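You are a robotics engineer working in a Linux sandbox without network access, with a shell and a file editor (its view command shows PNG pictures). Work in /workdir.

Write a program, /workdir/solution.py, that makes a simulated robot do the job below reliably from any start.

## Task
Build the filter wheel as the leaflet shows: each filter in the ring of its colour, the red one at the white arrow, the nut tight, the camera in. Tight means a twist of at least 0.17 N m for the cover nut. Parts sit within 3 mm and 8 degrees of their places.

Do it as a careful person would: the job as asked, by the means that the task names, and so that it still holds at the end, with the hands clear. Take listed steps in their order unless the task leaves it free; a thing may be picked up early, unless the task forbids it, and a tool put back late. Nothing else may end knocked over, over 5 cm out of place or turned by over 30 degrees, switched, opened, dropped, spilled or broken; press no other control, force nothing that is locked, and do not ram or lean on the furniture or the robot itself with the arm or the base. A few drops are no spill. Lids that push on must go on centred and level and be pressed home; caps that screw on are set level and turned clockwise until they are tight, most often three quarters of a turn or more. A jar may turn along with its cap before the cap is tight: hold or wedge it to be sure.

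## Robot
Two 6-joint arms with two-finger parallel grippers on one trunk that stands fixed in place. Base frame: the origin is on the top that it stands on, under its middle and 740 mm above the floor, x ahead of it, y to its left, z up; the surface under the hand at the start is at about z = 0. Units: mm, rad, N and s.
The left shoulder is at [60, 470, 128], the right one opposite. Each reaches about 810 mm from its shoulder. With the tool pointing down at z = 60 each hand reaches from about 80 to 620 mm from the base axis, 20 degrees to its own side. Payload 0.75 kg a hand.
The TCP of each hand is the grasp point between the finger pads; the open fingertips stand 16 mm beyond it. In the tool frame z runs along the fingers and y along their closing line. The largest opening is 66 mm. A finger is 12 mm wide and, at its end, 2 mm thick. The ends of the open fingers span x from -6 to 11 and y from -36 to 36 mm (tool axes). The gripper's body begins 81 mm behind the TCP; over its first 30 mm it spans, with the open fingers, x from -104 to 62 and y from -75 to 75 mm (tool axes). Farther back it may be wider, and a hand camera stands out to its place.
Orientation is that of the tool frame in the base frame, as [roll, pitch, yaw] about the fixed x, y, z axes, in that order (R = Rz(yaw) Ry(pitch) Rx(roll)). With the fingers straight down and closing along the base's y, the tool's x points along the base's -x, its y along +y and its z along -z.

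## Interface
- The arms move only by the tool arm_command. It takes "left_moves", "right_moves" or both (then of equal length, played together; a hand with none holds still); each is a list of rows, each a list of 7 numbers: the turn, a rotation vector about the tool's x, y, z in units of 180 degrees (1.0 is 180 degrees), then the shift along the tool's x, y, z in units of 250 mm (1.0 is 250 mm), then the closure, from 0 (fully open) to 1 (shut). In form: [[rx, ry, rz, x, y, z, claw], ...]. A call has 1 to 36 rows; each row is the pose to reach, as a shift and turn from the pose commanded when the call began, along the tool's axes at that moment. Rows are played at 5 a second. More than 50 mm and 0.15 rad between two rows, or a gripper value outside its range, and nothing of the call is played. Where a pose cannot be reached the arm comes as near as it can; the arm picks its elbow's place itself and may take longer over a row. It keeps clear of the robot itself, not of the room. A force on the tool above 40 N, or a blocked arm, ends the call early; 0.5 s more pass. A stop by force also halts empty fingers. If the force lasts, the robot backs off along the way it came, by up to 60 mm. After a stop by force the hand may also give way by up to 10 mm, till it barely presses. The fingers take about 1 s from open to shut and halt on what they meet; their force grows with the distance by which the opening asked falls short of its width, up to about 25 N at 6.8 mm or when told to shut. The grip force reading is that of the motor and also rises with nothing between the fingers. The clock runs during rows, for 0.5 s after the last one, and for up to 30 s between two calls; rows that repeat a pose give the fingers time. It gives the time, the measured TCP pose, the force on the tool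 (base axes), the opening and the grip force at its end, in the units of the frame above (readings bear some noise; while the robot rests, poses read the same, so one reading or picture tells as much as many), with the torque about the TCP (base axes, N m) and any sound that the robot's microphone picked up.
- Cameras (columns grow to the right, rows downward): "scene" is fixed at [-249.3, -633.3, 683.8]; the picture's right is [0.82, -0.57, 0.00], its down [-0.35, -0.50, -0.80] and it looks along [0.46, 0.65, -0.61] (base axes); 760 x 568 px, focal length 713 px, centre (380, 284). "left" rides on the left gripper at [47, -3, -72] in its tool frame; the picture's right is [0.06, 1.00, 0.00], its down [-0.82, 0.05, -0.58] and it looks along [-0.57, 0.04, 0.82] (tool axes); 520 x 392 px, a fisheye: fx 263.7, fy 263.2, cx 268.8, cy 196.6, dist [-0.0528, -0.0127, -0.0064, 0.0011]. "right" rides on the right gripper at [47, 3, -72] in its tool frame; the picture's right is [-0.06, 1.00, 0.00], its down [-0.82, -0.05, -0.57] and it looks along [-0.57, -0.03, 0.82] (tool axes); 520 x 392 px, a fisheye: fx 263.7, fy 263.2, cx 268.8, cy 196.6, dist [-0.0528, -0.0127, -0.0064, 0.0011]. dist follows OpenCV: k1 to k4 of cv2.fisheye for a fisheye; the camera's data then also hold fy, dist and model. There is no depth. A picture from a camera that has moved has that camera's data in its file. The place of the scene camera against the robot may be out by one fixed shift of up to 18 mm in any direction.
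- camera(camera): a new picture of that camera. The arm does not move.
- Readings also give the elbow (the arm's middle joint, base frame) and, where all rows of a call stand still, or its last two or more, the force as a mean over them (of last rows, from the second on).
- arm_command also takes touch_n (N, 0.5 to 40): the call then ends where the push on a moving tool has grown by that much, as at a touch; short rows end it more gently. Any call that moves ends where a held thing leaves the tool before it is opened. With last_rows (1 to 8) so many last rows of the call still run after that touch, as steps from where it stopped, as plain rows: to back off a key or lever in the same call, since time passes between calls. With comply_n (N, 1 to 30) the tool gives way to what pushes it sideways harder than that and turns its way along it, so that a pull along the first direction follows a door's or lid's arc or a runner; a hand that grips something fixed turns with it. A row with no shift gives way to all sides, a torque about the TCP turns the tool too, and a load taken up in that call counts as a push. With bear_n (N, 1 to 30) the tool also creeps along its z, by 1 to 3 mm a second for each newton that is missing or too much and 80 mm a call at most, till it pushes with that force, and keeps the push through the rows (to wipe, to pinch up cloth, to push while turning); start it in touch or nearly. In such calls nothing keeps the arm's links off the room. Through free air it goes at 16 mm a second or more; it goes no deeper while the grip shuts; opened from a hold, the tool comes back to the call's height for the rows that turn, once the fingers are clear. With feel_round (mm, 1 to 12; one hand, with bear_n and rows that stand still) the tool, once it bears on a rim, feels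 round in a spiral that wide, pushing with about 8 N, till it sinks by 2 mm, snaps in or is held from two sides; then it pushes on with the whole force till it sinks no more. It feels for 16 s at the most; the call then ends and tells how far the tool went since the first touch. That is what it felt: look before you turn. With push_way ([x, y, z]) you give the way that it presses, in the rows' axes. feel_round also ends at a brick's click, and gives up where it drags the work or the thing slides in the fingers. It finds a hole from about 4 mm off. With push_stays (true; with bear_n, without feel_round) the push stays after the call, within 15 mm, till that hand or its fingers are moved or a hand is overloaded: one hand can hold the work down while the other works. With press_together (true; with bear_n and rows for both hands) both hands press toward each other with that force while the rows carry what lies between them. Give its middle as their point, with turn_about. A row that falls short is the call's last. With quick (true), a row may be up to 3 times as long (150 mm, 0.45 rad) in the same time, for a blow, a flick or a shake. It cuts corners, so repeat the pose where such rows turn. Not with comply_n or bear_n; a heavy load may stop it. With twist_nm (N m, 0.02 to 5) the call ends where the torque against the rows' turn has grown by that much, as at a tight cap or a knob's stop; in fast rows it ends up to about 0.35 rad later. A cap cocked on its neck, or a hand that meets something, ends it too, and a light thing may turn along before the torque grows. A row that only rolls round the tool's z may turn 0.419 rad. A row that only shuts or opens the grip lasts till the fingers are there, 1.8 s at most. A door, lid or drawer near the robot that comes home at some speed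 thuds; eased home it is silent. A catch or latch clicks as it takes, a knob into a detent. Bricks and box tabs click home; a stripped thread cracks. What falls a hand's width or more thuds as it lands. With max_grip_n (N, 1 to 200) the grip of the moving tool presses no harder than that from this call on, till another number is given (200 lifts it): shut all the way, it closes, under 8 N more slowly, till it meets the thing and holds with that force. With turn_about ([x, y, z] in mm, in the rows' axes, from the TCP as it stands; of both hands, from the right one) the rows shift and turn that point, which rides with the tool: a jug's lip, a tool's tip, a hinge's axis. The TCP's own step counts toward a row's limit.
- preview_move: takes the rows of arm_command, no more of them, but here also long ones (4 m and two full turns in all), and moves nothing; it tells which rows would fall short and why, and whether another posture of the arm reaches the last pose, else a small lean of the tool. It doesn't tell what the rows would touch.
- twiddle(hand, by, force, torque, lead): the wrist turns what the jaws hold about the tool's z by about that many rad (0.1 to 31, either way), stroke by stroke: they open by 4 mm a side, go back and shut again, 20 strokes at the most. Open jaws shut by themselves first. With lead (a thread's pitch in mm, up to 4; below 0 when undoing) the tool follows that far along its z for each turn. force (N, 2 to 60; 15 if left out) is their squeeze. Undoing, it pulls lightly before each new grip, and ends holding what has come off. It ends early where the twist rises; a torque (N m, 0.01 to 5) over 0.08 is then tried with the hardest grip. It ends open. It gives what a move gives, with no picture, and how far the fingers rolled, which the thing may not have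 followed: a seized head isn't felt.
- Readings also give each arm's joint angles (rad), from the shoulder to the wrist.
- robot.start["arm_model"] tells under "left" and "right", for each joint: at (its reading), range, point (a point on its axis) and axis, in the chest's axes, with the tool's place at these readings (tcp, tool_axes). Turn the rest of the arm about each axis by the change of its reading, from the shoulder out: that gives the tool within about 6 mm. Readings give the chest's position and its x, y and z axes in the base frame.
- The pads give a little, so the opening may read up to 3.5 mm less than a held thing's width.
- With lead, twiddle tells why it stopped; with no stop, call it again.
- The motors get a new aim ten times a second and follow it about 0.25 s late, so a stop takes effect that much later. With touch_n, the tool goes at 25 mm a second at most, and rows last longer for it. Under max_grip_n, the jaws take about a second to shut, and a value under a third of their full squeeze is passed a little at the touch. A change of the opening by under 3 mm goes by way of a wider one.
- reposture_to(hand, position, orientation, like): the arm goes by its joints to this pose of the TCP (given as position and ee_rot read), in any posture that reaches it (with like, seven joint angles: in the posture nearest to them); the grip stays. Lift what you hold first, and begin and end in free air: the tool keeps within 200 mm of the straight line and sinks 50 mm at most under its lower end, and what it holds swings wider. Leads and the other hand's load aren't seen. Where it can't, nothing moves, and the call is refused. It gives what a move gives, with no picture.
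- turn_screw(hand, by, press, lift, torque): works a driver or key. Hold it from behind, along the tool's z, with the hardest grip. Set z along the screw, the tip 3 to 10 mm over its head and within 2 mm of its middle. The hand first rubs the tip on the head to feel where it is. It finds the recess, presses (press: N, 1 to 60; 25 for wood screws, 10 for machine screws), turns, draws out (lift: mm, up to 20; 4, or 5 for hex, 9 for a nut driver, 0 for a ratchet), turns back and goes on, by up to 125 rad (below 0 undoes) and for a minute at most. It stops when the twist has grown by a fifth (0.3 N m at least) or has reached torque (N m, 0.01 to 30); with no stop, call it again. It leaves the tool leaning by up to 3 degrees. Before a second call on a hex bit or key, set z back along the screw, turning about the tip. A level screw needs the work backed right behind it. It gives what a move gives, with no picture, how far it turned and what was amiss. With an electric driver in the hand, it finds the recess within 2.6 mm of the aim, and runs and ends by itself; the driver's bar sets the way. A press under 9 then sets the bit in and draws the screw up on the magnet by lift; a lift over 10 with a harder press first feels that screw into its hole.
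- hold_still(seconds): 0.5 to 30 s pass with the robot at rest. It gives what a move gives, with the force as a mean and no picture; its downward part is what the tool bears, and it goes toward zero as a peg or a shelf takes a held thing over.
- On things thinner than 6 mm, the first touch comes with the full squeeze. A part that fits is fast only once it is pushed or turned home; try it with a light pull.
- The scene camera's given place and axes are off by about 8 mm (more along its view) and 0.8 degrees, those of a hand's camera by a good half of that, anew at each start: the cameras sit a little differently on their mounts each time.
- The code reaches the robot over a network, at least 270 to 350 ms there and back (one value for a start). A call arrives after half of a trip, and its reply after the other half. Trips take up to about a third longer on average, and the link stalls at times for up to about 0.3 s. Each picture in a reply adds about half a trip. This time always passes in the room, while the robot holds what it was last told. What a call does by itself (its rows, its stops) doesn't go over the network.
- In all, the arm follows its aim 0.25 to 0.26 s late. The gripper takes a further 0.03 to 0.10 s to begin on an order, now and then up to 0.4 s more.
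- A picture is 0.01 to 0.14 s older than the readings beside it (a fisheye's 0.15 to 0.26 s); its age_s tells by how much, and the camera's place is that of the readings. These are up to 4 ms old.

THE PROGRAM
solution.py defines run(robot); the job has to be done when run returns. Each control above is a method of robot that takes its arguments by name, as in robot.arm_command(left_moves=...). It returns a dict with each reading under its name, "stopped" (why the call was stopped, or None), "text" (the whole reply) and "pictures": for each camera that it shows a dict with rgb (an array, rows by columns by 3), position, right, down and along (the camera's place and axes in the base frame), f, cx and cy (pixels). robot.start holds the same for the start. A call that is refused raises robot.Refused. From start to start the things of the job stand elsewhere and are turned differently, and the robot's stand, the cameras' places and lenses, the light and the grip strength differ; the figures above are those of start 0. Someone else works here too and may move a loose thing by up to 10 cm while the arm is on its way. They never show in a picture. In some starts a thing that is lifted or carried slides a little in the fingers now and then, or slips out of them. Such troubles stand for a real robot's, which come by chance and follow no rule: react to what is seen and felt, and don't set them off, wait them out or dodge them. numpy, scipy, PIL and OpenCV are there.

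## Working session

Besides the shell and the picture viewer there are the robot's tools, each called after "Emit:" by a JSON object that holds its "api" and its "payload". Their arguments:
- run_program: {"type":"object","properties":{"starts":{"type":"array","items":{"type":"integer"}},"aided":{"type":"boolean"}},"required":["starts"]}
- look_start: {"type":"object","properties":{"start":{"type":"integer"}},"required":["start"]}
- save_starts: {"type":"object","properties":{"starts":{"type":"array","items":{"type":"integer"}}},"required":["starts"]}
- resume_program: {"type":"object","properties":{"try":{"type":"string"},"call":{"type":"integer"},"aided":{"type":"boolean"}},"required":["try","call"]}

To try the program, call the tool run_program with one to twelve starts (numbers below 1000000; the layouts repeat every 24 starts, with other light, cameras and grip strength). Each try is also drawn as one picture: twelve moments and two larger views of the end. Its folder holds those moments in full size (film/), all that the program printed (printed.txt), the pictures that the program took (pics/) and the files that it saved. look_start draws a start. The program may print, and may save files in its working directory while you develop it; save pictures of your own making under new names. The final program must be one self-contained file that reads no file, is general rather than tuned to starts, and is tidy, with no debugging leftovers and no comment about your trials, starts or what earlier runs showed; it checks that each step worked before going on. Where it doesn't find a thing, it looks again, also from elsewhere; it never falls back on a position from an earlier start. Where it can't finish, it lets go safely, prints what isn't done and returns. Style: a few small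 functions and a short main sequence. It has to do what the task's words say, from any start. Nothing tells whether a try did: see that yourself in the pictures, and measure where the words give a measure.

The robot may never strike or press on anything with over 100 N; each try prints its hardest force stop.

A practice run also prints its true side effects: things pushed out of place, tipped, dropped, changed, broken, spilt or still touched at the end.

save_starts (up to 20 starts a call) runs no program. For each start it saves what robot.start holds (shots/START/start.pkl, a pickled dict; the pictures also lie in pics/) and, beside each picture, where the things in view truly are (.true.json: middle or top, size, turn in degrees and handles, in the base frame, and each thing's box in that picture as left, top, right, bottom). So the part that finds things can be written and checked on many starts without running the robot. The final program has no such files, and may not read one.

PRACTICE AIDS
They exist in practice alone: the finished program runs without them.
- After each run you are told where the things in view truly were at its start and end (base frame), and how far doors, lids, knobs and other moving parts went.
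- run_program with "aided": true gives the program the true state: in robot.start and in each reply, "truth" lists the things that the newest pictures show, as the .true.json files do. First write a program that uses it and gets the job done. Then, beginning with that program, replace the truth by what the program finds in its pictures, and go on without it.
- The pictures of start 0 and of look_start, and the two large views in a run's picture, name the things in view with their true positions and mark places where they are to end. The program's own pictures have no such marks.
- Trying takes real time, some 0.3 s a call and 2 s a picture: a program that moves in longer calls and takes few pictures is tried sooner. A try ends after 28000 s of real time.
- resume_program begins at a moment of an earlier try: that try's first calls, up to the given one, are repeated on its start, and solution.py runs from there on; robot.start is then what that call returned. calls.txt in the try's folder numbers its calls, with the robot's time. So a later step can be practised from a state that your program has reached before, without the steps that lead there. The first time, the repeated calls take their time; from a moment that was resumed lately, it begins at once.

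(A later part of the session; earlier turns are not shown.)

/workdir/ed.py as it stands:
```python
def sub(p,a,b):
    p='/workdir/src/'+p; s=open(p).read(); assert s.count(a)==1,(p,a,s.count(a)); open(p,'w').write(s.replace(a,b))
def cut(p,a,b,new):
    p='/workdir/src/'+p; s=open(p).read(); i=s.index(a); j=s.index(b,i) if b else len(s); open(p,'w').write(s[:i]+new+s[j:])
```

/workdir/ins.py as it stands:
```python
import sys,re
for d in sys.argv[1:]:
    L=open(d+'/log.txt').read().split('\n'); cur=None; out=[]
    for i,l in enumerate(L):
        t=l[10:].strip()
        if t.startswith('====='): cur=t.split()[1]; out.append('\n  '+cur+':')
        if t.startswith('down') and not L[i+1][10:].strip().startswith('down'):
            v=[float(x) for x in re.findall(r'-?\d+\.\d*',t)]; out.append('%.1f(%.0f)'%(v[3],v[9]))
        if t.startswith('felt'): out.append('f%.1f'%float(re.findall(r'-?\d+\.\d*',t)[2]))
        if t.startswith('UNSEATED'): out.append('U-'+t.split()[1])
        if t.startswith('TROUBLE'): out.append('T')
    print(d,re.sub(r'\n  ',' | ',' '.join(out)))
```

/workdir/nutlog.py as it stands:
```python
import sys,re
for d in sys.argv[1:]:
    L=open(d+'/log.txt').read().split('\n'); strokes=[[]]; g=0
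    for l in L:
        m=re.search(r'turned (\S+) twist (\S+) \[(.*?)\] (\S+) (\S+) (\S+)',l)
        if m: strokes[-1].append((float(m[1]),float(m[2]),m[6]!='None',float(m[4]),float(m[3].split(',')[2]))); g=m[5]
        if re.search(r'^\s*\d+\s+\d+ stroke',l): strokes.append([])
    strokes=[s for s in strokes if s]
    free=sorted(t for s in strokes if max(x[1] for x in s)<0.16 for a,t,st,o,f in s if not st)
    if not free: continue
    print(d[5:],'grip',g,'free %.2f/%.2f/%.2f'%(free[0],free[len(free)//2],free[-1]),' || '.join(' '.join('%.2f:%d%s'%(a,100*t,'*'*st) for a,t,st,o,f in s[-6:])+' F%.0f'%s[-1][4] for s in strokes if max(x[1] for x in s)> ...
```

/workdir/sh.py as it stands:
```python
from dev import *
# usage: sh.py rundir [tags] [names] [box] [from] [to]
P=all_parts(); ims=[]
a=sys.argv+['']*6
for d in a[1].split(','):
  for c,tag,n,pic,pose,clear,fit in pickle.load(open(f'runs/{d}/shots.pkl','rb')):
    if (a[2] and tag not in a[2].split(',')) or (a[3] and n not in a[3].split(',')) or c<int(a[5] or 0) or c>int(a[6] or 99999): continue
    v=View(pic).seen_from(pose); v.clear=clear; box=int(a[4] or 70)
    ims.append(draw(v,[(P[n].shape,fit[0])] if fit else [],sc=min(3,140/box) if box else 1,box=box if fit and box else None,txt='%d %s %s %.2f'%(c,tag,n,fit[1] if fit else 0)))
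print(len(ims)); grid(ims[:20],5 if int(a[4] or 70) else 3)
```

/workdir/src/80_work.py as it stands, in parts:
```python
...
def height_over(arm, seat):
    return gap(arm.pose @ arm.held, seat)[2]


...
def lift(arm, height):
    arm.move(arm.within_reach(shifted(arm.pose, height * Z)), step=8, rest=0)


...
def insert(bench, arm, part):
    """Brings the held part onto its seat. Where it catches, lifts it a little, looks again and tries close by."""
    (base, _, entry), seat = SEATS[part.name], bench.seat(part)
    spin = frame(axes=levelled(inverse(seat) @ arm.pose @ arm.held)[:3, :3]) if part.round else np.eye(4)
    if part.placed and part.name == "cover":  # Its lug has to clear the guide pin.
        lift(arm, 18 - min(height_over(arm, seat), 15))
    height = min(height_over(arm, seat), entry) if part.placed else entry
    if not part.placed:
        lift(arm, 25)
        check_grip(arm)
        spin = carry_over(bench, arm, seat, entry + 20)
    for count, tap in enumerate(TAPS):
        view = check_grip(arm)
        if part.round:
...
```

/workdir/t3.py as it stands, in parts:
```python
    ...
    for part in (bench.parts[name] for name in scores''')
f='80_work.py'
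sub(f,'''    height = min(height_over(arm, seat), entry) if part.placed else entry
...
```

```bash
cd /workdir && python3 ins.py runs/037*; for d in runs/037*; do echo $d; awk '/===== cover 1/{p=1} /===== nut 1/{p=0} p' $d/log.txt | grep "STAGED\|arrow\|review cover\|TROUBLE\|felt\|in hand\|=====" | cut -c1-130; done
```

```text
runs/037_start101  | disc: 37.7(10) f0.8  | purple: 0.0(8)  | blue: 4.0(12) 0.9(11)  | green: -0.2(10)  | yellow: 3.6(7) 3.7(10) 3.6(9) 0.9(8)  | red: 1.0(9)  | cover: T  | cover: T  | cover: 1.1(10)  | nut: 2.1(7)  | nut: 5.5(6)
runs/037_start102  | disc: -0.2(11)  | purple: -0.9(10)  | blue: 2.6(6) 0.2(8)  | green: 0.4(10)  | yellow: 2.6(5) -0.2(7)  | red: 3.3(6) -0.2(9)  | cover: 0.4(10) U-cover  | cover: U-cover 12.6(2) f-1.2  | nut: 6.5(8)
runs/037_start113  | disc: -0.0(8)  | purple: -0.0(8)  | blue: 0.4(9)  | green: 0.1(8)  | yellow: -0.4(9)  | red: 4.3(7) 4.0(7) 0.7(7)  | cover: 13.9(7) f0.8 U-cover  | cover: U-cover 1.9(4) 0.5(7)  | nut: 5.9(12)
runs/037_start116  | disc: 37.3(13) f0.8  | purple: 4.5(8) 4.0(11) 4.6(8) 3.9(12) 2.6(9) 3.5(9) -0.0(9)  | blue: 0.6(11)  | green: 0.8(8)  | yellow: 0.9(11)  | red: 0.4(10)  | cover: -0.2(10) U-cover  | cover: U-cover 1.4(4)  | nut: 5.4(6)
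runs/037_start117  | disc: 0.1(9)  | purple: T  | purple: 3.9(9) -0.8(7)  | blue: -0.3(8)  | green: 4.4(7) 0.3(8)  | yellow: -0.1(10)  | red: -0.2(8)  | cover: 0.3(9) U-cover  | cover: U-cover 13.6(9) f0.5 U-cover  | cover: U-cover 8.9(2) f-0.8  | nut: 5.3(10)
runs/037_start101
 351  638 ===== cover 1
 374  681 in hand cover 0.79 [ 0.4 -0.1 -1.  -0.2  0.1 -0.1] open 25.5
 374  681 STAGED yaw 12.0
 376  684 in hand cover 0.79 [-0.  -0.   0.  -0.  -0.  -0.1] open 25.5
 378  691 TROUBLE the right hand was stopped in row 24 (right hand): the held thing left the tool; the commanded pose is now the m
 385  707 ===== cover 2
 411  773 in hand cover 0.70 [-1.  -0.6 -0.3  1.2 -1.5  0. ] open 24.8
 414  781 TROUBLE the left hand was stopped in row 11 (left hand): the held thing left the tool; the commanded pose is now the mea
 420  792 ===== cover 3
 445  856 in hand cover 0.83 [-0.2 -0.4 -0.5  0.4 -0.3  0.1] open 24.9
 447  858 in hand cover 0.79 [-0.  -0.   0.1  0.1 -0.  -0.1] open 24.9
 450  864 in hand cover 0.69 [-0.1 -0.  -0.1 -0.1 -0.1  0.1] open 24.9
 479  910   arrow 0.60 [-0.3 -0.6  0.1 -0.   0.  -0.1]
 479  910   review cover [ 0.  -0.   1.2] tilt 0.5 yaw 0.3 ([274.0, 60.0, 41.0], -90.0, 0, [25.0, 56.0])
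runs/037_start102
 348  604 ===== cover 1
 367  647 in hand cover 0.90 [-0.8 -0.  -0.3 -0.1 -0.  -0. ] open 25.5
 367  647 STAGED yaw -9.5
 369  650 in hand cover 0.92 [-0.1 -0.  -0.1 -0.1 -0.3  0. ] open 25.5
 372  655 in hand cover 0.86 [-0.  -0.  -0.  -0.  -0.1  0. ] open 25.5
 398  692   arrow 0.94 [ 0.4  0.3  0.1 -0.  -0.   0.2]
 398  692   review cover [ 0.3  0.  -0. ] tilt 0.3 yaw 9.6 ([275.0, 9.0, 41.0], -99.0, 0, [25.0, 56.0])
 398  692 ===== cover 2
 402  700   arrow 0.92 [-0.1  0.1  0.1 -0.  -0.  -0. ]
 402  700   review cover [ 0.3  0.  -0. ] tilt 0.3 yaw 9.6 ([275.0, 9.0, 41.0], -99.0, 0, [25.0, 56.0])
 417  736 in hand cover 0.67 [ 0.7  0.1  0.2  0.1  0.2 -0.2] open 25.5
 419  738 in hand cover 0.71 [-0.1  0.   0.  -0.1 -0.   0.2] open 25.5
 430  770 felt [-0.2  1.3 -1.2 -1.9 -0.8 -3.3] [0.5, -3.4, 8.7]
 437  782   arrow 0.99 [-0.8  2.5 -0.  -0.   0.  -0.2]
 437  782   review cover [-0.  -0.   0.4] tilt 0.2 yaw 1.5 ([274.0, 12.0, 41.0], -91.0, 0, [25.0, 56.0])
runs/037_start113
 344  603 ===== cover 1
 363  644 in hand cover 0.74 [-0.3  0.9 -0.7 -0.1  0.   0. ] open 25.5
 363  644 STAGED yaw -12.0
 365  646 in hand cover 0.81 [-0.1  0.2  0.1 -0.2 -0.2 -0.1] open 25.5
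 368  652 in hand cover 0.76 [-0.1  0.1 -0.2 -0.1  0.1 -0. ] open 25.5
 388  680 felt [-0.7 -1.3  0.8  0.2 -0.5 -0.3] [-1.3, -2.2, -0.5]
 395  692   arrow 0.96 [0.1 0.5 0.1 0.  0.  0. ]
 395  692   review cover [ 0.1 -0.   0.4] tilt 0.4 yaw 12.3 ([275.0, -41.0, 41.0], -102.0, 0, [25.0, 56.0])
 395  692 ===== cover 2
 399  700   arrow 0.95 [ 0.1 -0.1  0.1 -0.   0.   0. ]
 399  700   review cover [ 0.1 -0.   0.4] tilt 0.6 yaw 12.5 ([275.0, -41.0, 41.0], -102.0, 0, [25.0, 56.0])
 417  733 in hand cover 0.66 [-0.5  1.2 -0.3 -0.5 -0.3  0.2] open 25.5
 419  735 in hand cover 0.70 [ 0.1  0.   0.1  0.1  0.4 -0.1] open 25.5
 435  754 in hand cover 0.69 [ 0.1  0.2  0.1  0.3  0.4 -0.1] open 25.5
 450  776   arrow 0.93 [ 0.6  0.4  0.1 -0.   0.  -0.4]
 450  776   review cover [ 0.1 -0.   0.3] tilt 0.5 yaw 0.1 ([276.0, -39.0, 41.0], -90.0, 0, [25.0, 56.0])
runs/037_start116
 370  634 ===== cover 1
 388  674 in hand cover 0.81 [-0.2 -0.2  0.2 -0.   0.  -0. ] open 25.5
 388  674 STAGED yaw -12.0
 390  677 in hand cover 0.81 [-0.2  0.   0.1 -0.1 -0.3  0. ] open 25.5
 393  681 in hand cover 0.74 [-0.   0.   0.   0.  -0.  -0.1] open 25.5
 425  725   arrow 0.98 [ 0.1  0.9 -0.   0.  -0.   0.5]
 425  725   review cover [ 0.   0.  -0.3] tilt 0.5 yaw 12.4 ([274.0, 58.0, 41.0], -101.0, 0, [25.0, 56.0])
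 425  725 ===== cover 2
 429  733   arrow 0.99 [ 0.1 -0.1  0.  -0.   0.  -0. ]
 429  733   review cover [ 0.  -0.  -0.1] tilt 0.4 yaw 12.2 ([274.0, 58.0, 41.0], -101.0, 0, [25.0, 56.0])
 443  767 in hand cover 0.69 [-1.2 -0.6 -1.8  0.  -0.6 -0.3] open 25.5
 445  769 in hand cover 0.77 [-0.  -0.  -0.1 -0.2  0.   0.2] open 25.5
 466  798   arrow 0.96 [ 0.2 -0.5  0.2  0.   0.  -0.3]
 466  798   review cover [0.1 0.  0.1] tilt 0.1 yaw 0.3 ([275.0, 60.0, 41.0], -90.0, 0, [25.0, 56.0])
runs/037_start117
 356  654 ===== cover 1
 380  702 in hand cover 0.86 [ 0.4  0.2 -0.8 -0.   0.1 -0.1] open 25.4
 380  702 STAGED yaw 9.5
 382  704 in hand cover 0.87 [-0.2  0.1 -0.1  0.  -0.3 -0.1] open 25.4
 385  709 in hand cover 0.81 [ 0.   0.   0.   0.  -0.  -0.1] open 25.4
 410  746   arrow 0.93 [ 0.4  0.4  0.1 -0.  -0.   0.3]
 410  746   review cover [ 0.2 -0.   0.3] tilt 0.3 yaw 9.2 ([275.0, 12.0, 41.0], -80.0, 0, [25.0, 56.0])
 410  746 ===== cover 2
 414  754   arrow 0.95 [-0.   0.2  0.1 -0.  -0.   0.1]
 414  754   review cover [ 0.2 -0.  -0.1] tilt 0.3 yaw 9.0 ([275.0, 12.0, 41.0], -80.0, 0, [25.0, 56.0])
 429  790 in hand cover 0.75 [-0.4  0.7  0.1 -0.3 -0.1  0.1] open 25.4
 431  792 in hand cover 0.80 [ 0.1  0.2  0.1  0.2 -0.1 -0.4] open 25.4
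 442  809 felt [ 0.6 -0.9  0.5 -0.7 -0.5 -0.1] [1.4, -3.8, 4.1]
 449  821   arrow 0.99 [ 0.2 -1.   0.   0.   0.  -1.5]
 449  821   review cover [0.1 0.  0.1] tilt 0.4 yaw 10.4 ([275.0, 11.0, 41.0], -80.0, 0, [25.0, 56.0])
 449  821 ===== cover 3
 454  836   arrow 0.95 [-0.3 -0.1  0.1 -0.  -0.   0.6]
 454  836   review cover [ 0.2 -0.  -0. ] tilt 0.4 yaw 9.6 ([275.0, 11.0, 41.0], -80.0, 0, [25.0, 56.0])
 472  876 in hand cover 0.72 [ 0.1  0.5 -0.3 -0.5  0.1  0.8] open 25.4
 474  878 in hand cover 0.83 [ 0.1  0.3  0.1  0.3 -0.2 -0.7] open 25.4
 482  906 felt [ 0.3  3.  -0.8 -1.3 -0.2 -2.7] [-0.9, -6.1, 3.2]
 489  919   arrow 0.99 [-0.6  4.   0.   0.   0.  -0.5]
 489  919   review cover [ 0.   0.  -0.1] tilt 0.3 yaw 0.5 ([274.0, 13.0, 41.0], -91.0, 0, [25.0, 56.0])
```

```bash
cd /workdir && python3 - <<'EOF'
from ed import *
sub('80_work.py',"lift(arm, 18 - min(height_over(arm, seat), 15))","lift(arm, 27 - min(height_over(arm, seat), 22))")
EOF
./build.sh dbg.py
```

```text
1436 solution.py
```

Emit:
{"api": "run_program", "payload": {"starts": [120,121,122,123,128,129,130,131,133,134], "aided": false}}

```text
start 120: the program ran to its end; ended at 1874 s after 934 calls; force stops 0; side effects: none; picture: runs/038_start120/film.png
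truly, at the start (base frame, mm): filter disc middle [285.0, 127.0, 20.0], turned -40.0 degrees; red filter middle [124.0, 262.0, 6.0], turned 177.0 degrees; yellow filter middle [119.0, 167.0, 6.0], turned 88.0 degrees; green filter middle [360.0, 268.0, 15.0], turned -133.0 degrees; blue filter middle [253.0, 238.0, 15.0], turned -90.0 degrees; purple filter middle [247.0, 302.0, 15.0], turned -180.0 degrees; wheel cover middle [76.0, -185.0, 16.0], turned -175.0 degrees; planet camera middle [321.0, -373.0, 39.0], turned 65.0 degrees; cover nut middle [209.0, -367.0, 17.0], turned -139.0 degrees; filter wheel leaflet middle [504.0, -57.0, 133.0], turned -95.0 degrees; wheel housing middle [265.0, -40.0, 39.0], turned -90.0 degrees; filter wheel board middle [265.0, -40.0, 5.0], turned -90.0 degrees; yellow plug middle [377.0, -466.0, 7.0], turned -90.0 degrees; yellow lead middle [263.0, -498.0, 3.0]
truly, at the end (base frame, mm): filter disc middle [266.0, -38.0, 28.0], turned -90.0 degrees; red filter middle [223.0, -38.0, 25.0], turned 136.0 degrees; yellow filter middle [253.0, -78.0, 25.0], turned 91.0 degrees; green filter middle [299.0, -62.0, 25.0], turned -164.0 degrees; blue filter middle [299.0, -13.0, 25.0], turned -64.0 degrees; purple filter middle [252.0, 3.0, 25.0], turned 87.0 degrees; wheel cover middle [275.0, -38.0, 41.0], turned -92.0 degrees; planet camera middle [223.0, -37.0, 74.0], turned 91.0 degrees; cover nut middle [266.0, -38.0, 63.0], turned 34.0 degrees; yellow plug middle [377.0, -466.0, 7.0], turned -90.0 degrees; yellow plug middle [377.0, -530.0, 7.0], turned -90.0 degrees; yellow lead middle [263.0, -498.0, 3.0]; red plug middle [376.0, -591.0, 7.0], turned -90.0 degrees; red plug middle [376.0, -655.0, 7.0], turned -90.0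 degrees; red lead middle [263.0, -623.0, 3.0]; green plug middle [378.0, -716.0, 7.0], turned -90.0 degrees
Trying again: the hand does not get to the disc part
Trying again: the disc part is nowhere to be seen
Trying again: the disc part is nowhere to be seen
Trying again: the disc part is nowhere to be seen
Trying again: the disc part is nowhere to be seen
Trying again: the disc part is nowhere to be seen
Trying again: the right hand was stopped in row 13 (right hand): the held thing left the tool; the commanded pose is now the measured one
Trying again: the nut slips out of the fingers
The filter wheel is built.

start 121: the program ran to its end; ended at 1500 s after 880 calls; force stops 0; side effects: none; picture: runs/038_start121/film.png
truly, at the start (base frame, mm): filter disc middle [309.0, 227.0, 20.0], turned -109.0 degrees; red filter middle [217.0, 505.0, 6.0], turned 161.0 degrees; yellow filter middle [89.0, 208.0, 6.0], turned -97.0 degrees; green filter middle [313.0, 391.0, 15.0], turned -120.0 degrees; blue filter middle [253.0, 338.0, 15.0], turned -90.0 degrees; purple filter middle [258.0, 425.0, 13.0], turned -172.0 degrees; wheel cover middle [225.0, -123.0, 25.0], turned -77.0 degrees; planet camera middle [359.0, -259.0, 39.0], turned 106.0 degrees; cover nut middle [189.0, -295.0, 17.0], turned -43.0 degrees; filter wheel leaflet middle [506.0, 67.0, 133.0], turned -89.0 degrees; wheel housing middle [264.0, 60.0, 39.0], turned -90.0 degrees; filter wheel board middle [265.0, 60.0, 5.0], turned -90.0 degrees; yellow plug middle [377.0, -366.0, 7.0], turned -90.0 degrees; yellow lead middle [263.0, -398.0, 3.0]; yellow plug middle [377.0, -430.0, 7.0], turned -90.0 degrees
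truly, at the end (base frame, mm): filter disc middle [266.0, 59.0, 28.0], turned -90.0 degrees; red filter middle [224.0, 59.0, 25.0], turned -5.0 degrees; yellow filter middle [253.0, 18.0, 25.0], turned -176.0 degrees; green filter middle [300.0, 33.0, 25.0], turned 76.0 degrees; blue filter middle [300.0, 83.0, 25.0], turned 148.0 degrees; purple filter middle [253.0, 98.0, 25.0], turned -5.0 degrees; wheel cover middle [275.0, 60.0, 41.0], turned -91.0 degrees; planet camera middle [223.0, 61.0, 74.0], turned 136.0 degrees; cover nut middle [265.0, 59.0, 64.0], turned -52.0 degrees; red plug middle [376.0, -491.0, 7.0], turned -90.0 degrees; yellow plug middle [377.0, -430.0, 7.0], turned -90.0 degrees; red plug middle [376.0, -555.0, 7.0], turned -90.0 degrees; yellow plug middle [377.0, -366.0, 7.0], turned -90.0 degrees; red lead middle [263.0, -523.0, 3.0]; yellow lead middle [263.0, -398.0, 3.0]; green plug middle [378.0, -616.0, 7.0], turned -90.0 degrees
Trying again: the disc part is no longer where it was
Trying again: the yellow part does not go onto its seat
Trying again: the right hand was stopped in row 14 (right hand): the held thing left the tool; the commanded pose is now the measured one
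The filter wheel is built.

start 122: the program ran to its end; ended at 1123 s after 620 calls; force stops 0; side effects: none; picture: runs/038_start122/film.png
truly, at the start (base frame, mm): filter disc middle [285.0, 128.0, 20.0], turned -40.0 degrees; red filter middle [188.0, 295.0, 15.0], turned 35.0 degrees; yellow filter middle [193.0, 195.0, 15.0], turned -90.0 degrees; green filter middle [320.0, 240.0, 15.0], turned -90.0 degrees; blue filter middle [253.0, 238.0, 15.0], turned -90.0 degrees; purple filter middle [292.0, 391.0, 6.0], turned -156.0 degrees; wheel cover middle [269.0, -218.0, 25.0], turned -90.0 degrees; planet camera middle [323.0, -377.0, 39.0], turned 89.0 degrees; cover nut middle [186.0, -368.0, 17.0], turned 167.0 degrees; filter wheel leaflet middle [501.0, -90.0, 133.0], turned -90.0 degrees; wheel housing middle [265.0, -40.0, 39.0], turned -90.0 degrees; filter wheel board middle [265.0, -40.0, 5.0], turned -90.0 degrees; yellow plug middle [378.0, -466.0, 7.0], turned -90.0 degrees; yellow lead middle [263.0, -498.0, 3.0]
truly, at the end (base frame, mm): filter disc middle [266.0, -38.0, 28.0], turned -91.0 degrees; red filter middle [224.0, -38.0, 25.0], turned -37.0 degrees; yellow filter middle [252.0, -79.0, 25.0], turned -105.0 degrees; green filter middle [300.0, -64.0, 25.0], turned -129.0 degrees; blue filter middle [300.0, -14.0, 25.0], turned -176.0 degrees; purple filter middle [254.0, 2.0, 25.0], turned 85.0 degrees; wheel cover middle [275.0, -38.0, 41.0], turned -90.0 degrees; planet camera middle [224.0, -38.0, 74.0], turned 151.0 degrees; cover nut middle [265.0, -38.0, 63.0], turned 169.0 degrees; yellow plug middle [378.0, -466.0, 7.0], turned -90.0 degrees; yellow plug middle [378.0, -530.0, 7.0],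 turned -90.0 degrees; yellow lead middle [263.0, -498.0, 3.0]; red plug middle [376.0, -591.0, 7.0], turned -90.0 degrees; red plug middle [376.0, -655.0, 7.0], turned -90.0 degrees; red lead middle [263.0, -623.0, 3.0]; green plug middle [378.0, -716.0, 7.0], turned -90.0 degrees
The filter wheel is built.

start 123: the program ran to its end; ended at 1201 s after 647 calls; force stops 0; side effects: none; picture: runs/038_start123/film.png
truly, at the start (base frame, mm): filter disc middle [285.0, 127.0, 20.0], turned -40.0 degrees; red filter middle [188.0, 318.0, 15.0], turned 12.0 degrees; yellow filter middle [112.0, 49.0, 6.0], turned -123.0 degrees; green filter middle [320.0, 240.0, 15.0], turned -90.0 degrees; blue filter middle [253.0, 238.0, 15.0], turned -90.0 degrees; purple filter middle [293.0, 392.0, 6.0], turned 46.0 degrees; wheel cover middle [147.0, -231.0, 23.0], turned -120.0 degrees; planet camera middle [317.0, -385.0, 39.0], turned 52.0 degrees; cover nut middle [191.0, -388.0, 17.0], turned 88.0 degrees; filter wheel leaflet middle [492.0, -49.0, 133.0], turned -89.0 degrees; wheel housing middle [264.0, -40.0, 39.0], turned -90.0 degrees; filter wheel board middle [265.0, -40.0, 5.0], turned -90.0 degrees; yellow plug middle [377.0, -466.0, 7.0], turned -90.0 degrees; yellow lead middle [263.0, -498.0, 3.0]; yellow plug middle [377.0, -530.0, 7.0], turned -90.0 degrees
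truly, at the end (base frame, mm): filter disc middle [267.0, -38.0, 28.0], turned -90.0 degrees; red filter middle [225.0, -38.0, 25.0], turned -102.0 degrees; yellow filter middle [254.0, -78.0, 25.0], turned -72.0 degrees; green filter middle [301.0, -63.0, 25.0], turned -76.0 degrees; blue filter middle [301.0, -14.0, 25.0], turned -148.0 degrees; purple filter middle [254.0, 2.0, 25.0], turned 9.0 degrees; wheel cover middle [276.0, -37.0, 41.0], turned -90.0 degrees; planet camera middle [225.0, -38.0, 74.0], turned 110.0 degrees; cover nut middle [267.0, -38.0, 63.0], turned -156.0 degrees; yellow plug middle [377.0, -466.0, 7.0], turned -90.0 degrees; yellow plug middle [377.0, -530.0, 7.0], turned -90.0 degrees; red plug middle [376.0, -591.0, 7.0], turned -90.0 degrees; yellow lead middle [263.0, -498.0, 3.0]; red plug middle [376.0, -655.0, 7.0], turned -90.0 degrees; red lead middle [263.0, -623.0, 3.0]; green plug middle [378.0, -716.0, 7.0], turned -90.0 degrees
Trying again: the right hand was stopped in row 1 (right hand): the held thing left the tool; the commanded pose is now the measured one
The filter wheel is built.

start 128: the program ran to its end; ended at 1128 s after 631 calls; force stops 0; side effects: none; picture: runs/038_start128/film.png
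truly, at the start (base frame, mm): filter disc middle [285.0, 228.0, 20.0], turned -40.0 degrees; red filter middle [250.0, 461.0, 6.0], turned -179.0 degrees; yellow filter middle [193.0, 295.0, 15.0], turned -90.0 degrees; green filter middle [302.0, 351.0, 15.0], turned 101.0 degrees; blue filter middle [253.0, 338.0, 15.0], turned -90.0 degrees; purple filter middle [434.0, 400.0, 6.0], turned -46.0 degrees; wheel cover middle [163.0, -213.0, 25.0], turned 83.0 degrees; planet camera middle [424.0, -237.0, 30.0], turned 158.0 degrees; cover nut middle [151.0, -329.0, 8.0], turned 84.0 degrees; wheel housing middle [264.0, 60.0, 39.0], turned -90.0 degrees; filter wheel board middle [265.0, 60.0, 5.0], turned -90.0 degrees; filter wheel leaflet middle [502.0, 50.0, 133.0], turned -88.0 degrees; yellow plug middle [378.0, -366.0, 7.0], turned -90.0 degrees
truly, at the end (base frame, mm): filter disc middle [267.0, 63.0, 28.0], turned -91.0 degrees; red filter middle [224.0, 64.0, 25.0], turned 170.0 degrees; yellow filter middle [253.0, 23.0, 25.0], turned -70.0 degrees; green filter middle [300.0, 38.0, 25.0], turned 35.0 degrees; blue filter middle [300.0, 88.0, 25.0], turned -178.0 degrees; purple filter middle [254.0, 103.0, 25.0], turned -76.0 degrees; wheel cover middle [275.0, 62.0, 41.0], turned -90.0 degrees; planet camera middle [224.0, 63.0, 74.0], turned -176.0 degrees; cover nut middle [266.0, 63.0, 63.0], turned 59.0 degrees; red plug middle [376.0, -491.0, 7.0], turned -90.0 degrees; yellow plug middle [378.0, -430.0, 7.0], turned -90.0 degrees; red plug middle [376.0, -555.0, 7.0], turned -90.0 degrees; yellow plug middle [378.0, -366.0, 7.0], turned -90.0 degrees; red lead middle [263.0, -523.0, 3.0]; yellow lead middle [263.0, -398.0, 3.0]; green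 plug middle [378.0, -616.0, 7.0], turned -90.0 degrees
Trying again: the yellow part is no longer where it was
Trying again: the cover part is not properly in the fingers
The filter wheel is built.

start 129: the program ran to its end; ended at 1076 s after 601 calls; force stops 0; side effects: none; picture: runs/038_start129/film.png
truly, at the start (base frame, mm): filter disc middle [217.0, 188.0, 20.0], turned 5.0 degrees; red filter middle [158.0, 320.0, 12.0], turned -35.0 degrees; yellow filter middle [93.0, 150.0, 6.0], turned 7.0 degrees; green filter middle [320.0, 290.0, 15.0], turned -90.0 degrees; blue filter middle [253.0, 288.0, 15.0], turned -90.0 degrees; purple filter middle [278.0, 466.0, 6.0], turned 53.0 degrees; wheel cover middle [269.0, -168.0, 25.0], turned -90.0 degrees; planet camera middle [293.0, -380.0, 30.0], turned 168.0 degrees; cover nut middle [227.0, -333.0, 17.0], turned -148.0 degrees; filter wheel leaflet middle [509.0, 19.0, 133.0], turned -89.0 degrees; wheel housing middle [264.0, 10.0, 39.0], turned -90.0 degrees; filter wheel board middle [265.0, 10.0, 5.0], turned -90.0 degrees; yellow plug middle [378.0, -416.0, 7.0], turned -90.0 degrees; yellow lead middle [263.0, -448.0, 3.0]; yellow plug middle [378.0, -480.0, 7.0], turned -90.0 degrees
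truly, at the end (base frame, mm): filter disc middle [268.0, 17.0, 28.0], turned -91.0 degrees; red filter middle [225.0, 18.0, 25.0], turned 62.0 degrees; yellow filter middle [253.0, -23.0, 25.0], turned 7.0 degrees; green filter middle [301.0, -9.0, 25.0], turned -42.0 degrees; blue filter middle [302.0, 41.0, 25.0], turned -31.0 degrees; purple filter middle [255.0, 57.0, 25.0], turned 19.0 degrees; wheel cover middle [277.0, 17.0, 41.0], turned -91.0 degrees; planet camera middle [225.0, 19.0, 74.0], turned -112.0 degrees; cover nut middle [267.0, 17.0, 63.0], turned 177.0 degrees; yellow plug middle [378.0, -480.0, 7.0], turned -90.0 degrees; yellow plug middle [378.0, -416.0, 7.0], turned -90.0 degrees; red plug middle [376.0, -541.0, 7.0], turned -90.0 degrees; yellow lead middle [263.0, -448.0, 3.0]; red plug middle [376.0, -605.0, 7.0], turned -90.0 degrees; red lead middle [263.0, -573.0, 3.0]; green plug middle [378.0, -666.0, 7.0], turned -90.0 degrees
The filter wheel is built.

start 130: the program ran to its end; ended at 1052 s after 581 calls; force stops 0; side effects: none; picture: runs/038_start130/film.png
truly, at the start (base frame, mm): filter disc middle [285.0, 178.0, 20.0], turned -40.0 degrees; red filter middle [208.0, 411.0, 6.0], turned 38.0 degrees; yellow filter middle [94.0, 211.0, 6.0], turned -134.0 degrees; green filter middle [320.0, 290.0, 15.0], turned -90.0 degrees; blue filter middle [253.0, 288.0, 15.0], turned -90.0 degrees; purple filter middle [432.0, 355.0, 6.0], turned -15.0 degrees; wheel cover middle [269.0, -168.0, 25.0], turned -90.0 degrees; planet camera middle [317.0, -317.0, 39.0], turned 158.0 degrees; cover nut middle [187.0, -326.0, 17.0], turned 139.0 degrees; wheel housing middle [264.0, 10.0, 39.0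], turned -90.0 degrees; filter wheel board middle [265.0, 10.0, 5.0], turned -90.0 degrees; filter wheel leaflet middle [507.0, -37.0, 133.0], turned -89.0 degrees; yellow plug middle [378.0, -416.0, 7.0], turned -90.0 degrees; yellow lead middle [263.0, -448.0, 3.0]
truly, at the end (base frame, mm): filter disc middle [266.0, 13.0, 28.0], turned -90.0 degrees; red filter middle [223.0, 14.0, 25.0], turned -82.0 degrees; yellow filter middle [252.0, -27.0, 25.0], turned 167.0 degrees; green filter middle [300.0, -12.0, 25.0], turned -121.0 degrees; blue filter middle [300.0, 38.0, 25.0], turned -152.0 degrees; purple filter middle [253.0, 52.0, 25.0], turned 53.0 degrees; wheel cover middle [275.0, 14.0, 41.0], turned -90.0 degrees; planet camera middle [224.0, 14.0, 74.0], turned -163.0 degrees; cover nut middle [266.0, 13.0, 63.0], turned 132.0 degrees; yellow plug middle [378.0, -480.0, 7.0], turned -90.0 degrees; yellow plug middle [378.0, -416.0, 7.0], turned -90.0 degrees; red plug middle [376.0, -541.0, 7.0], turned -90.0 degrees; yellow lead middle [263.0, -448.0, 3.0]; red plug middle [376.0, -605.0, 7.0], turned -90.0 degrees; red lead middle [263.0, -573.0, 3.0]; green plug middle [378.0, -666.0, 7.0], turned -90.0 degrees
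The filter wheel is built.

start 131: the program ran to its end; ended at 1107 s after 601 calls; force stops 0; side effects: none; picture: runs/038_start131/film.png
truly, at the start (base frame, mm): filter disc middle [285.0, 228.0, 20.0], turned -40.0 degrees; red filter middle [214.0, 410.0, 15.0], turned 178.0 degrees; yellow filter middle [193.0, 295.0, 15.0], turned -90.0 degrees; green filter middle [442.0, 348.0, 6.0], turned 42.0 degrees; blue filter middle [253.0, 338.0, 15.0], turned -90.0 degrees; purple filter middle [247.0, 522.0, 6.0], turned 47.0 degrees; wheel cover middle [164.0, -136.0, 25.0], turned 104.0 degrees; planet camera middle [428.0, -285.0, 30.0], turned 148.0 degrees; cover nut middle [113.0, -337.0, 8.0], turned 115.0 degrees; filter wheel leaflet middle [501.0, 8.0, 133.0], turned -92.0 degrees; wheel housing middle [264.0, 60.0, 39.0], turned -90.0 degrees; filter wheel board middle [265.0, 60.0, 5.0], turned -90.0 degrees; yellow plug middle [378.0, -366.0, 7.0], turned -90.0 degrees; yellow lead middle [263.0, -398.0, 3.0]; yellow plug middle [378.0, -430.0, 7.0], turned -90.0 degrees
truly, at the end (base frame, mm): filter disc middle [268.0, 64.0, 28.0], turned -90.0 degrees; red filter middle [225.0, 64.0, 25.0], turned -179.0 degrees; yellow filter middle [254.0, 24.0, 25.0], turned -150.0 degrees; green filter middle [302.0, 39.0, 25.0], turned 41.0 degrees; blue filter middle [301.0, 88.0, 25.0], turned -46.0 degrees; purple filter middle [254.0, 103.0, 25.0], turned 88.0 degrees; wheel cover middle [277.0, 64.0, 41.0], turned -90.0 degrees; planet camera middle [225.0, 65.0, 74.0], turned -149.0 degrees; cover nut middle [267.0, 64.0, 63.0], turned -19.0 degrees; red plug middle [376.0, -491.0, 7.0], turned -90.0 degrees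; yellow plug middle [378.0, -430.0, 7.0], turned -90.0 degrees; red plug middle [376.0, -555.0, 7.0], turned -90.0 degrees; yellow plug middle [378.0, -366.0, 7.0], turned -90.0 degrees; red lead middle [263.0, -523.0, 3.0]; green plug middle [378.0, -616.0, 7.0], turned -90.0 degrees; yellow lead middle [263.0, -398.0, 3.0]
Trying again: the disc part is no longer where it was
The filter wheel is built.

start 133: the program ran to its end; ended at 1132 s after 609 calls; force stops 0; side effects: none; picture: runs/038_start133/film.png
truly, at the start (base frame, mm): filter disc middle [285.0, 227.0, 20.0], turned -40.0 degrees; red filter middle [198.0, 427.0, 12.0], turned -140.0 degrees; yellow filter middle [11.0, 288.0, 6.0], turned 178.0 degrees; green filter middle [320.0, 340.0, 15.0], turned -90.0 degrees; blue filter middle [253.0, 338.0, 15.0], turned -90.0 degrees; purple filter middle [308.0, 408.0, 15.0], turned 56.0 degrees; wheel cover middle [221.0, -131.0, 25.0], turned -7.0 degrees; planet camera middle [321.0, -276.0, 39.0], turned 5.0 degrees; cover nut middle [233.0, -247.0, 17.0], turned 0.0 degrees; wheel housing middle [264.0, 60.0, 39.0], turned -90.0 degrees; filter wheel board middle [265.0, 60.0, 5.0], turned -90.0 degrees; filter wheel leaflet middle [503.0, 51.0, 133.0], turned -94.0 degrees; yellow plug middle [377.0, -366.0, 7.0], turned -90.0 degrees; yellow lead middle [263.0, -398.0, 3.0]
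truly, at the end (base frame, mm): filter disc middle [266.0, 60.0, 28.0], turned -90.0 degrees; red filter middle [223.0, 60.0, 25.0], turned -139.0 degrees; yellow filter middle [253.0, 20.0, 25.0], turned -108.0 degrees; green filter middle [300.0, 35.0, 25.0], turned 106.0 degrees; blue filter middle [300.0, 84.0, 25.0], turned 149.0 degrees; purple filter middle [253.0, 100.0, 25.0], turned -34.0 degrees; wheel cover middle [274.0, 60.0, 41.0], turned -90.0 degrees; planet camera middle [223.0, 60.0, 74.0], turned 32.0 degrees; cover nut middle [265.0, 61.0, 63.0], turned 24.0 degrees; red plug middle [376.0, -491.0, 7.0], turned -90.0 degrees; yellow plug middle [377.0, -430.0, 7.0], turned -90.0 degrees; red plug middle [376.0, -555.0, 7.0], turned -90.0 degrees; yellow plug middle [377.0, -366.0, 7.0], turned -90.0 degrees; red lead middle [263.0, -523.0, 3.0]; yellow lead middle [263.0, -398.0, 3.0]; green plug middle [378.0, -616.0, 7.0], turned -90.0 degrees
Trying again: the yellow part is no longer where it was
The filter wheel is built.

start 134: the program ran to its end; ended at 1492 s after 851 calls; force stops 1, the hardest at 44 N; side effects: none; picture: runs/038_start134/film.png
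truly, at the start (base frame, mm): filter disc middle [285.0, 128.0, 20.0], turned -40.0 degrees; red filter middle [192.0, 303.0, 15.0], turned 160.0 degrees; yellow filter middle [99.0, 168.0, 6.0], turned 26.0 degrees; green filter middle [315.0, 274.0, 15.0], turned -168.0 degrees; blue filter middle [253.0, 274.0, 15.0], turned 106.0 degrees; purple filter middle [155.0, 366.0, 6.0], turned -123.0 degrees; wheel cover middle [148.0, -271.0, 23.0], turned 60.0 degrees; planet camera middle [328.0, -359.0, 39.0], turned -91.0 degrees; cover nut middle [223.0, -412.0, 8.0], turned 135.0 degrees; filter wheel leaflet middle [499.0, -124.0, 133.0], turned -88.0 degrees; wheel housing middle [265.0, -40.0, 39.0], turned -90.0 degrees; filter wheel board middle [265.0, -40.0, 5.0], turned -90.0 degrees; yellow plug middle [378.0, -466.0, 7.0], turned -90.0 degrees; yellow lead middle [263.0, -498.0, 3.0]; yellow plug middle [378.0, -530.0, 7.0], turned -90.0 degrees; red plug middle [376.0, -591.0, 7.0], turned -90.0 degrees
truly, at the end (base frame, mm): filter disc middle [267.0, -38.0, 28.0], turned -89.0 degrees; red filter middle [224.0, -39.0, 25.0], turned -152.0 degrees; yellow filter middle [254.0, -78.0, 25.0], turned -2.0 degrees; green filter middle [301.0, -62.0, 25.0], turned 177.0 degrees; blue filter middle [300.0, -13.0, 25.0], turned 22.0 degrees; purple filter middle [253.0, 2.0, 25.0], turned 105.0 degrees; wheel cover middle [276.0, -38.0, 41.0], turned -89.0 degrees; planet camera middle [224.0, -38.0, 74.0], turned -39.0 degrees; cover nut middle [267.0, -38.0, 63.0], turned 173.0 degrees; yellow plug middle [378.0, -466.0, 7.0], turned -90.0 degrees; yellow plug middle [378.0, -530.0, 7.0], turned -90.0 degrees; yellow lead middle [263.0, -498.0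, 3.0]; red plug middle [376.0, -591.0, 7.0], turned -90.0 degrees; red plug middle [376.0, -655.0, 7.0], turned -90.0 degrees; red lead middle [263.0, -623.0, 3.0]; green plug middle [378.0, -716.0, 7.0], turned -90.0 degrees
Trying again: the left hand was stopped in row 10 (left hand): the held thing left the tool; the commanded pose is now the measured one
Trying again: the cover part is not properly in the fingers
Trying again: the right hand was stopped in row 6 (right hand): the force on the tool changed by as much as was asked; the commanded pose now lies on the row's line, as far along as the tool got
Trying again: the nut part is not properly in the fingers
The filter wheel is built.
```

```bash
cd /workdir; python3 ins.py runs/038*; python3 nutlog.py runs/038*; awk '/===== purple 1/{exit} {print}' runs/038_start120/log.txt | cut -c1-180 | head -90
```

```text
runs/038_start120  | disc: T  | disc: 7.0(7) f5.1 -0.5(12)  | purple: -0.5(8)  | blue: 0.6(8)  | green: 0.0(9)  | yellow: 0.2(8) U-disc  | disc: T  | disc: U-disc T  | disc: U-disc T  | disc: U-disc T  | disc: U-disc T  | disc:  | red: 0.3(9)  | cover: 1.1(4)  | nut: T  | nut: 32.8(-4)  | nut: 6.2(10) T  | camera: 0.2(6)
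runs/038_start121  | disc: T  | disc: -0.2(6)  | purple: 4.4(8) -0.5(9)  | blue: -0.6(10)  | green: 0.1(8)  | yellow: 4.2(7) 3.5(9) 3.4(9) 2.9(11) 2.9(10) 1.8(9) U-yellow  | yellow: 2.6(11) 3.0(6) 3.7(10) 3.8(6) 4.2(9) 4.2(5) 3.5(8) 4.7(7) 3.8(6) 3.6(10) T  | yellow: U-yellow -1.2(10)  | red: 4.6(9) 2.9(7) 3.0(11) 2.3(8) 4.0(8) 2.5(7) -1.2(11)  | cover: 0.4(10)  | nut: T  | nut: 6.2(10)  | camera: -0.3(8)
runs/038_start122  | disc: 36.7(10) f-0.3  | purple: 0.3(8)  | blue: 3.7(9) 3.1(7) 3.2(8) -0.9(6)  | green: 0.2(6)  | yellow: -0.6(8)  | red: -0.4(8)  | cover: 0.3(12)  | nut: 1.7(10)  | nut: 6.0(11)  | camera: -0.3(7)
runs/038_start123  | disc: -0.1(13)  | purple: -0.0(8)  | blue: -0.1(7)  | green: -0.3(8)  | yellow: 2.9(7) -0.3(10)  | red: -0.7(8)  | cover: 9.7(9) f9.3 1.0(7)  | nut: T  | nut: 1.5(10)  | nut: 5.9(11)  | camera: -0.1(10)
runs/038_start128  | disc: -0.1(8)  | purple: -0.1(11)  | blue: -0.0(8)  | green: 0.2(8)  | yellow: T  | yellow: 0.1(9)  | red: 0.2(8)  | cover: T  | cover: 0.7(8)  | nut: 6.5(8)  | camera: 0.2(11)
runs/038_start129  | disc: 0.6(9)  | purple: 0.8(9)  | blue: 1.0(8)  | green: 3.8(10) -0.2(6)  | yellow: 0.9(7)  | red: 0.9(8)  | cover: -0.5(9)  | nut: 10.5(6) 10.0(7) 6.0(6)  | camera: 11.2(10) -0.6(10)
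runs/038_start130  | disc: -0.4(10)  | purple: 0.3(10)  | blue: 0.3(7)  | green: -0.0(10)  | yellow: -0.1(9)  | red: -0.5(7)  | cover: 0.3(4)  | nut: 6.0(10)  | camera: -0.4(11)
runs/038_start131  | disc: T  | disc: -0.1(7)  | purple: -0.5(14)  | blue: 0.4(7)  | green: 0.0(10)  | yellow: 0.1(11)  | red: -0.2(12)  | cover: -0.2(8)  | nut: 1.9(9)  | nut: 6.0(6)  | camera: -0.1(4)
runs/038_start133  | disc: -0.7(9)  | purple: -0.4(13)  | blue: -0.1(9)  | green: -0.5(9)  | yellow: T  | yellow: -0.2(10)  | red: -0.0(11)  | cover: -0.0(8)  | nut: 5.9(10)  | camera: 9.8(8) -1.3(10)
runs/038_start134  | disc: -0.4(7)  | purple: 2.3(9) 1.7(6) U-purple  | purple: 3.5(7) -0.6(7)  | blue: 2.5(11) 2.5(6) 2.3(10) 2.3(8) 2.4(8) 2.3(9) -0.6(11)  | green: -0.1(11)  | yellow: 0.2(6)  | red: T  | red: -0.3(7)  | cover: T  | cover: -0.1(10)  | nut: T  | nut: T 1.2(16)  | nut: 6.7(8)  | camera: -0.4(6)
038_start120 grip 28.4 free 0.01/0.07/0.10 -2.34:-15* -2.27:5 -2.18:-21* -2.11:17 -2.02:16 -1.94:41 F7
038_start121 grip 32.7 free 0.02/0.08/0.14 -2.66:-8* -2.59:15 -2.10:-9* -2.04:34 F4
038_start122 grip 33.2 free 0.04/0.08/0.11 -2.19:-18* -2.13:31 -2.04:37 F6
038_start123 grip 33.4 free 0.03/0.08/0.12 -2.20:-15* -2.13:28 -2.04:34 F8
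038_start128 grip 24.6 free 0.04/0.09/0.14 -2.13:-13* -2.07:31 -1.97:6 F6
038_start129 grip 32.9 free 0.02/0.08/0.12 -1.32:9 0.18:8 0.95:-19* 1.01:39 F8
038_start130 grip 26.7 free 0.04/0.08/0.12 -1.95:-20* -1.88:35 F7
038_start131 grip 26.5 free 0.01/0.08/0.12 -1.31:12 -0.21:-6* -0.14:37 F5
038_start133 grip 23.7 free 0.01/0.07/0.11 -2.18:-13* -2.12:28 -2.02:23 F0 || -2.68:-13* -2.62:25 -2.53:21 -2.43:11 -2.13:-32* -2.07:43 F7
038_start134 grip 33.1 free 0.02/0.07/0.13 -1.31:8 0.19:6 1.69:11 2.08:-23* 2.14:35 F4
  73  151 sightings 0.81 0.75 0.87 0.76 0.47 0.70 0.81 0.91 0.88 0.93 0.91 0.78 0.88 0.90
  73  151 lead disc [284.8 129.1  19.2] tilt 0.6
  73  151 lead purple [243.4 303.2  14.3] tilt 1.8
  73  151 lead blue [250.8 240.1  11.2] tilt 2.9
  73  151 lead green [358.2 271.   13.3] tilt 3.6
  73  151 lead yellow [117.2 166.5  10.3] tilt 3.6 [306.   96.   13.1] tilt 3.5
  73  151 lead red [120.7 261.2   5.2] tilt 1.4
  73  151 lead cover [  77.4 -173.7   15.7] tilt 0.5
  73  151 lead nut [ 207.8 -370.5   10.9] tilt 10.1 [312.8  87.   10.1] tilt 25.7
  73  151 lead camera [ 323.2 -373.7   36.2] tilt 1.4
  73  151 ===== disc 1
  77  189 find disc [284.9 129.1  11.7] 0.83 [284.2 129.1  19.8] tilt 0.5 2 | [284.1 129.   20.1] tilt 0.4 | [284.3 129.2  19.7] tilt 0.5
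  78  189 cost 2.8 lean 8.6 None
  80  200 hover 0.81 0.81 [284.1 129.1  19.9] tilt 0.4
  89  214 at grip [-1.8  4.4 -2.4  1.   0.7  0.2]
  89  214 TROUBLE the hand does not get to the disc part
  94  225 ===== disc 2
  98  233 find disc [284.2 129.1  12.4] 0.83 [284.1 129.2  19.5] tilt 0.3 2 | [283.9 129.1  19.6] tilt 0.5 | [284.3 129.3  19.5] tilt 0.4
  99  233 cost 3.4 lean 8.6 None
 101  246 hover 0.81 0.83 [284.  129.3  19.7] tilt 0.4
 105  254 at grip [ 0.2 -0.1 -1.4  0.1  0.2 -0.2]
 107  255 in hand disc 0.75 [-0.5  0.6 -0.8 -0.4  0.1 -0.1] open 19.0
 109  258 in hand disc 0.73 [-0.   0.  -0.  -0.  -0.2 -0. ] open 19.0
 112  262 in hand disc 0.74 [-0.   0.   0.1  0.2  0.2 -0. ] open 19.0
 119  273 over seat [ 0.6  1.2 52.8  0.7 -0.1  0.1] None None
 132  290     down 13.8 [-0.2  0.  14.   0.4 -0.1  0. ] [-0.1, -0.2, 0.4]
 133  291     down 10.8 [-0.1 -0.2 10.5  0.4 -0.2 -0. ] [0.5, -0.5, 0.7]
 134  292     down 7.8 [-0.2  0.1  8.   0.4 -0.2 -0. ] [0.0, -0.9, -1.1]
 135  293     down 4.8 [-0.2 -0.4  7.2  0.3 -0.2  0. ] [-0.8, 0.4, 2.1]
 136  295     down 1.8 [-0.2 -0.5  7.   0.3 -0.2  0. ] [-0.4, 2.2, 7.1]
 137  312    > arm_command the left tool went since the first touch: [6.3, 7.3, -2.1]
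 137  312 felt [ 5.6  6.9  5.1 -0.5  0.6 -5.1] [-8.6, 3.0, 1.9]
 139  314 in hand disc 0.75 [-0.2  0.1  4.6 -0.6  0.6 -0.8] open 19.0
 146  324 over seat [-0.2  0.6  7.7 -0.2  1.1  0.4] None None
 147  325     down 4.7 [-0.2  0.8  4.3 -0.   0.1  0.1] [3.2, 0.7, 0.3]
 148  326     down 1.7 [-0.3  0.6  2.6 -0.   0.1 -0.3] [2.7, 1.2, 0.4]
 149  328     down -1.3 [-0.5  0.8  0.5  0.1  0.1 -0.2] [1.3, 7.3, 1.4]
 150  329     down -4.3 [-0.5  0.5  0.3  0.1  0.1 -0.2] [-0.2, 5.1, 5.2]
 151  330     down -7.3 [-0.6 -0.2 -0.5 -0.1 -0.  -0.3] [1.5, 5.3, 11.6]
 158  341   refit disc 0.81 [-0.1  2.1  0.  -0.2 -0.   0.1]
 158  341   refit housing 0.89 [-0.4  1.7  0.   0.2 -0.4 -1.8]
 158  341   review disc [-0.2  0.3 -0.5] tilt 0.6 yaw 1.7 None
 158  341   housing None
```

```bash
cd /workdir && awk '/===== yellow 1/{p=1} /===== red 1/{p=0} p' runs/038_start120/log.txt | grep -v "refit \(green\|blue\|purple\|yellow\)\|review \(green\|blue\|purple\|yellow\)\|down\|housing None" | cut -c1-130 | head -70; python3 sh.py 038_start120 find disc 120 300 450
```

```text
 272  528 ===== yellow 1
 276  537 find yellow [117.2 166.5  10.3] 0.86 [117.3 166.6   5.3] tilt 1.3 2 | [116.8 166.6   7.1] tilt 3.0 | [117.1 168.3   9.1]
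 277  537 cost 5.6 lean 8.6 None
 279  544 hover 0.82 0.87 [117.3 166.6   5.3] tilt 0.8
 282  550 at grip [0.  0.2 0.5 0.1 0.1 0.2]
 284  552 in hand yellow 0.80 [-0.6  0.4 -1.7  0.3  0.6 -0.3] open 30.2
 286  554 in hand yellow 0.78 [ 0.2  0.1  0.  -0.1 -0.3  0.1] open 30.5
 290  560 in hand yellow 0.79 [ 0.1 -0.1 -0.1 -0.   0.   0. ] open 30.2
 290  560   refit disc 0.77 [-0.4  0.2  0.3  0.2  0.2 -0. ]
 297  571 over seat [-0.1 -0.4  8.3 -0.1 -0.3  0.3] None None
 310  590   refit disc 0.76 [ 0.3 -0.3 -0.3 -0.1 -0.2  0. ]
 310  590   refit housing 0.90 [-0.1 -0.1  0.1 -0.1  0.2 -0.2]
 310  590   review disc [-0.4  0.  -0.3] tilt 0.3 yaw 2.3 None
 310  590   UNSEATED disc True
 310  590 ===== disc 3
 315  607 find disc [265.9 -37.7  20.2] 0.44 [266. -38.  28.] tilt 0.1 0
 356  691 TROUBLE the disc part is nowhere to be seen
 358  702 ===== disc 4
 363  714   refit disc 0.74 [-0.1  0.1  0.2  0.1 -0.2  0.1]
 363  714   refit housing 0.90 [-0.1 -0.   0.1  0.3 -0.1 -0.1]
 363  714   review disc [-0.4  0.2 -0.2] tilt 0.5 yaw 2.4 None
 363  714   UNSEATED disc True
 369  731 find disc [265.9 -37.6  20.4] 0.47 [265.8 -37.8  28. ] tilt 0.7 0
 410  817 TROUBLE the disc part is nowhere to be seen
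 412  829 ===== disc 5
 417  840   refit disc 0.78 [ 0.1  0.   0.2  0.1  0.3 -0. ]
 417  840   refit housing 0.91 [ 0.1 -0.   0.2  0.1  0.1  0.1]
 417  840   review disc [-0.4  0.2 -0.3] tilt 0.4 yaw 2.4 None
 417  840   UNSEATED disc True
 423  860 find disc [265.9 -37.6  20.6] 0.43 [265.6 -37.6  28.2] tilt 0.3 0
 464  944 TROUBLE the disc part is nowhere to be seen
 466  955 ===== disc 6
 471  967   refit disc 0.79 [ 0.1  0.2 -0.  -0.1 -0.  -0.1]
 471  967   refit housing 0.90 [ 0.1  0.3  0.2 -0.1  0.1 -0.1]
 471  967   review disc [-0.4  0.1 -0.4] tilt 0.4 yaw 2.4 None
 471  967   UNSEATED disc True
 477  987 find disc [266.1 -37.4  20.6] 0.49 [265.6 -38.3  28.5] tilt 0.3 0
 518 1070 TROUBLE the disc part is nowhere to be seen
 520 1082 ===== disc 7
 525 1094   refit disc 0.77 [-0.2  0.  -0.4 -0.1 -0.2 -0. ]
 525 1094   refit housing 0.88 [-0.3 -0.  -0.2  0.2 -0.3 -0. ]
 525 1094   review disc [-0.3  0.2 -0.6] tilt 0.7 yaw 2.4 None
 525 1094   UNSEATED disc True
 531 1114 find disc [265.8 -37.4  20.2] 0.42 [265.9 -38.1  28.9] tilt 0.4 0
 572 1201 TROUBLE the disc part is nowhere to be seen
 574 1211 ===== disc 8
 578 1222   refit disc 0.77 [ 0.1 -0.   0.2  0.3  0.3  0. ]
 578 1222   refit housing 0.88 [ 0.3  0.2  0.2 -0.5  0.3  0.3]
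 578 1222   review disc [-0.5 -0.1 -0.6] tilt 0.1 yaw 2.1 None
6
```

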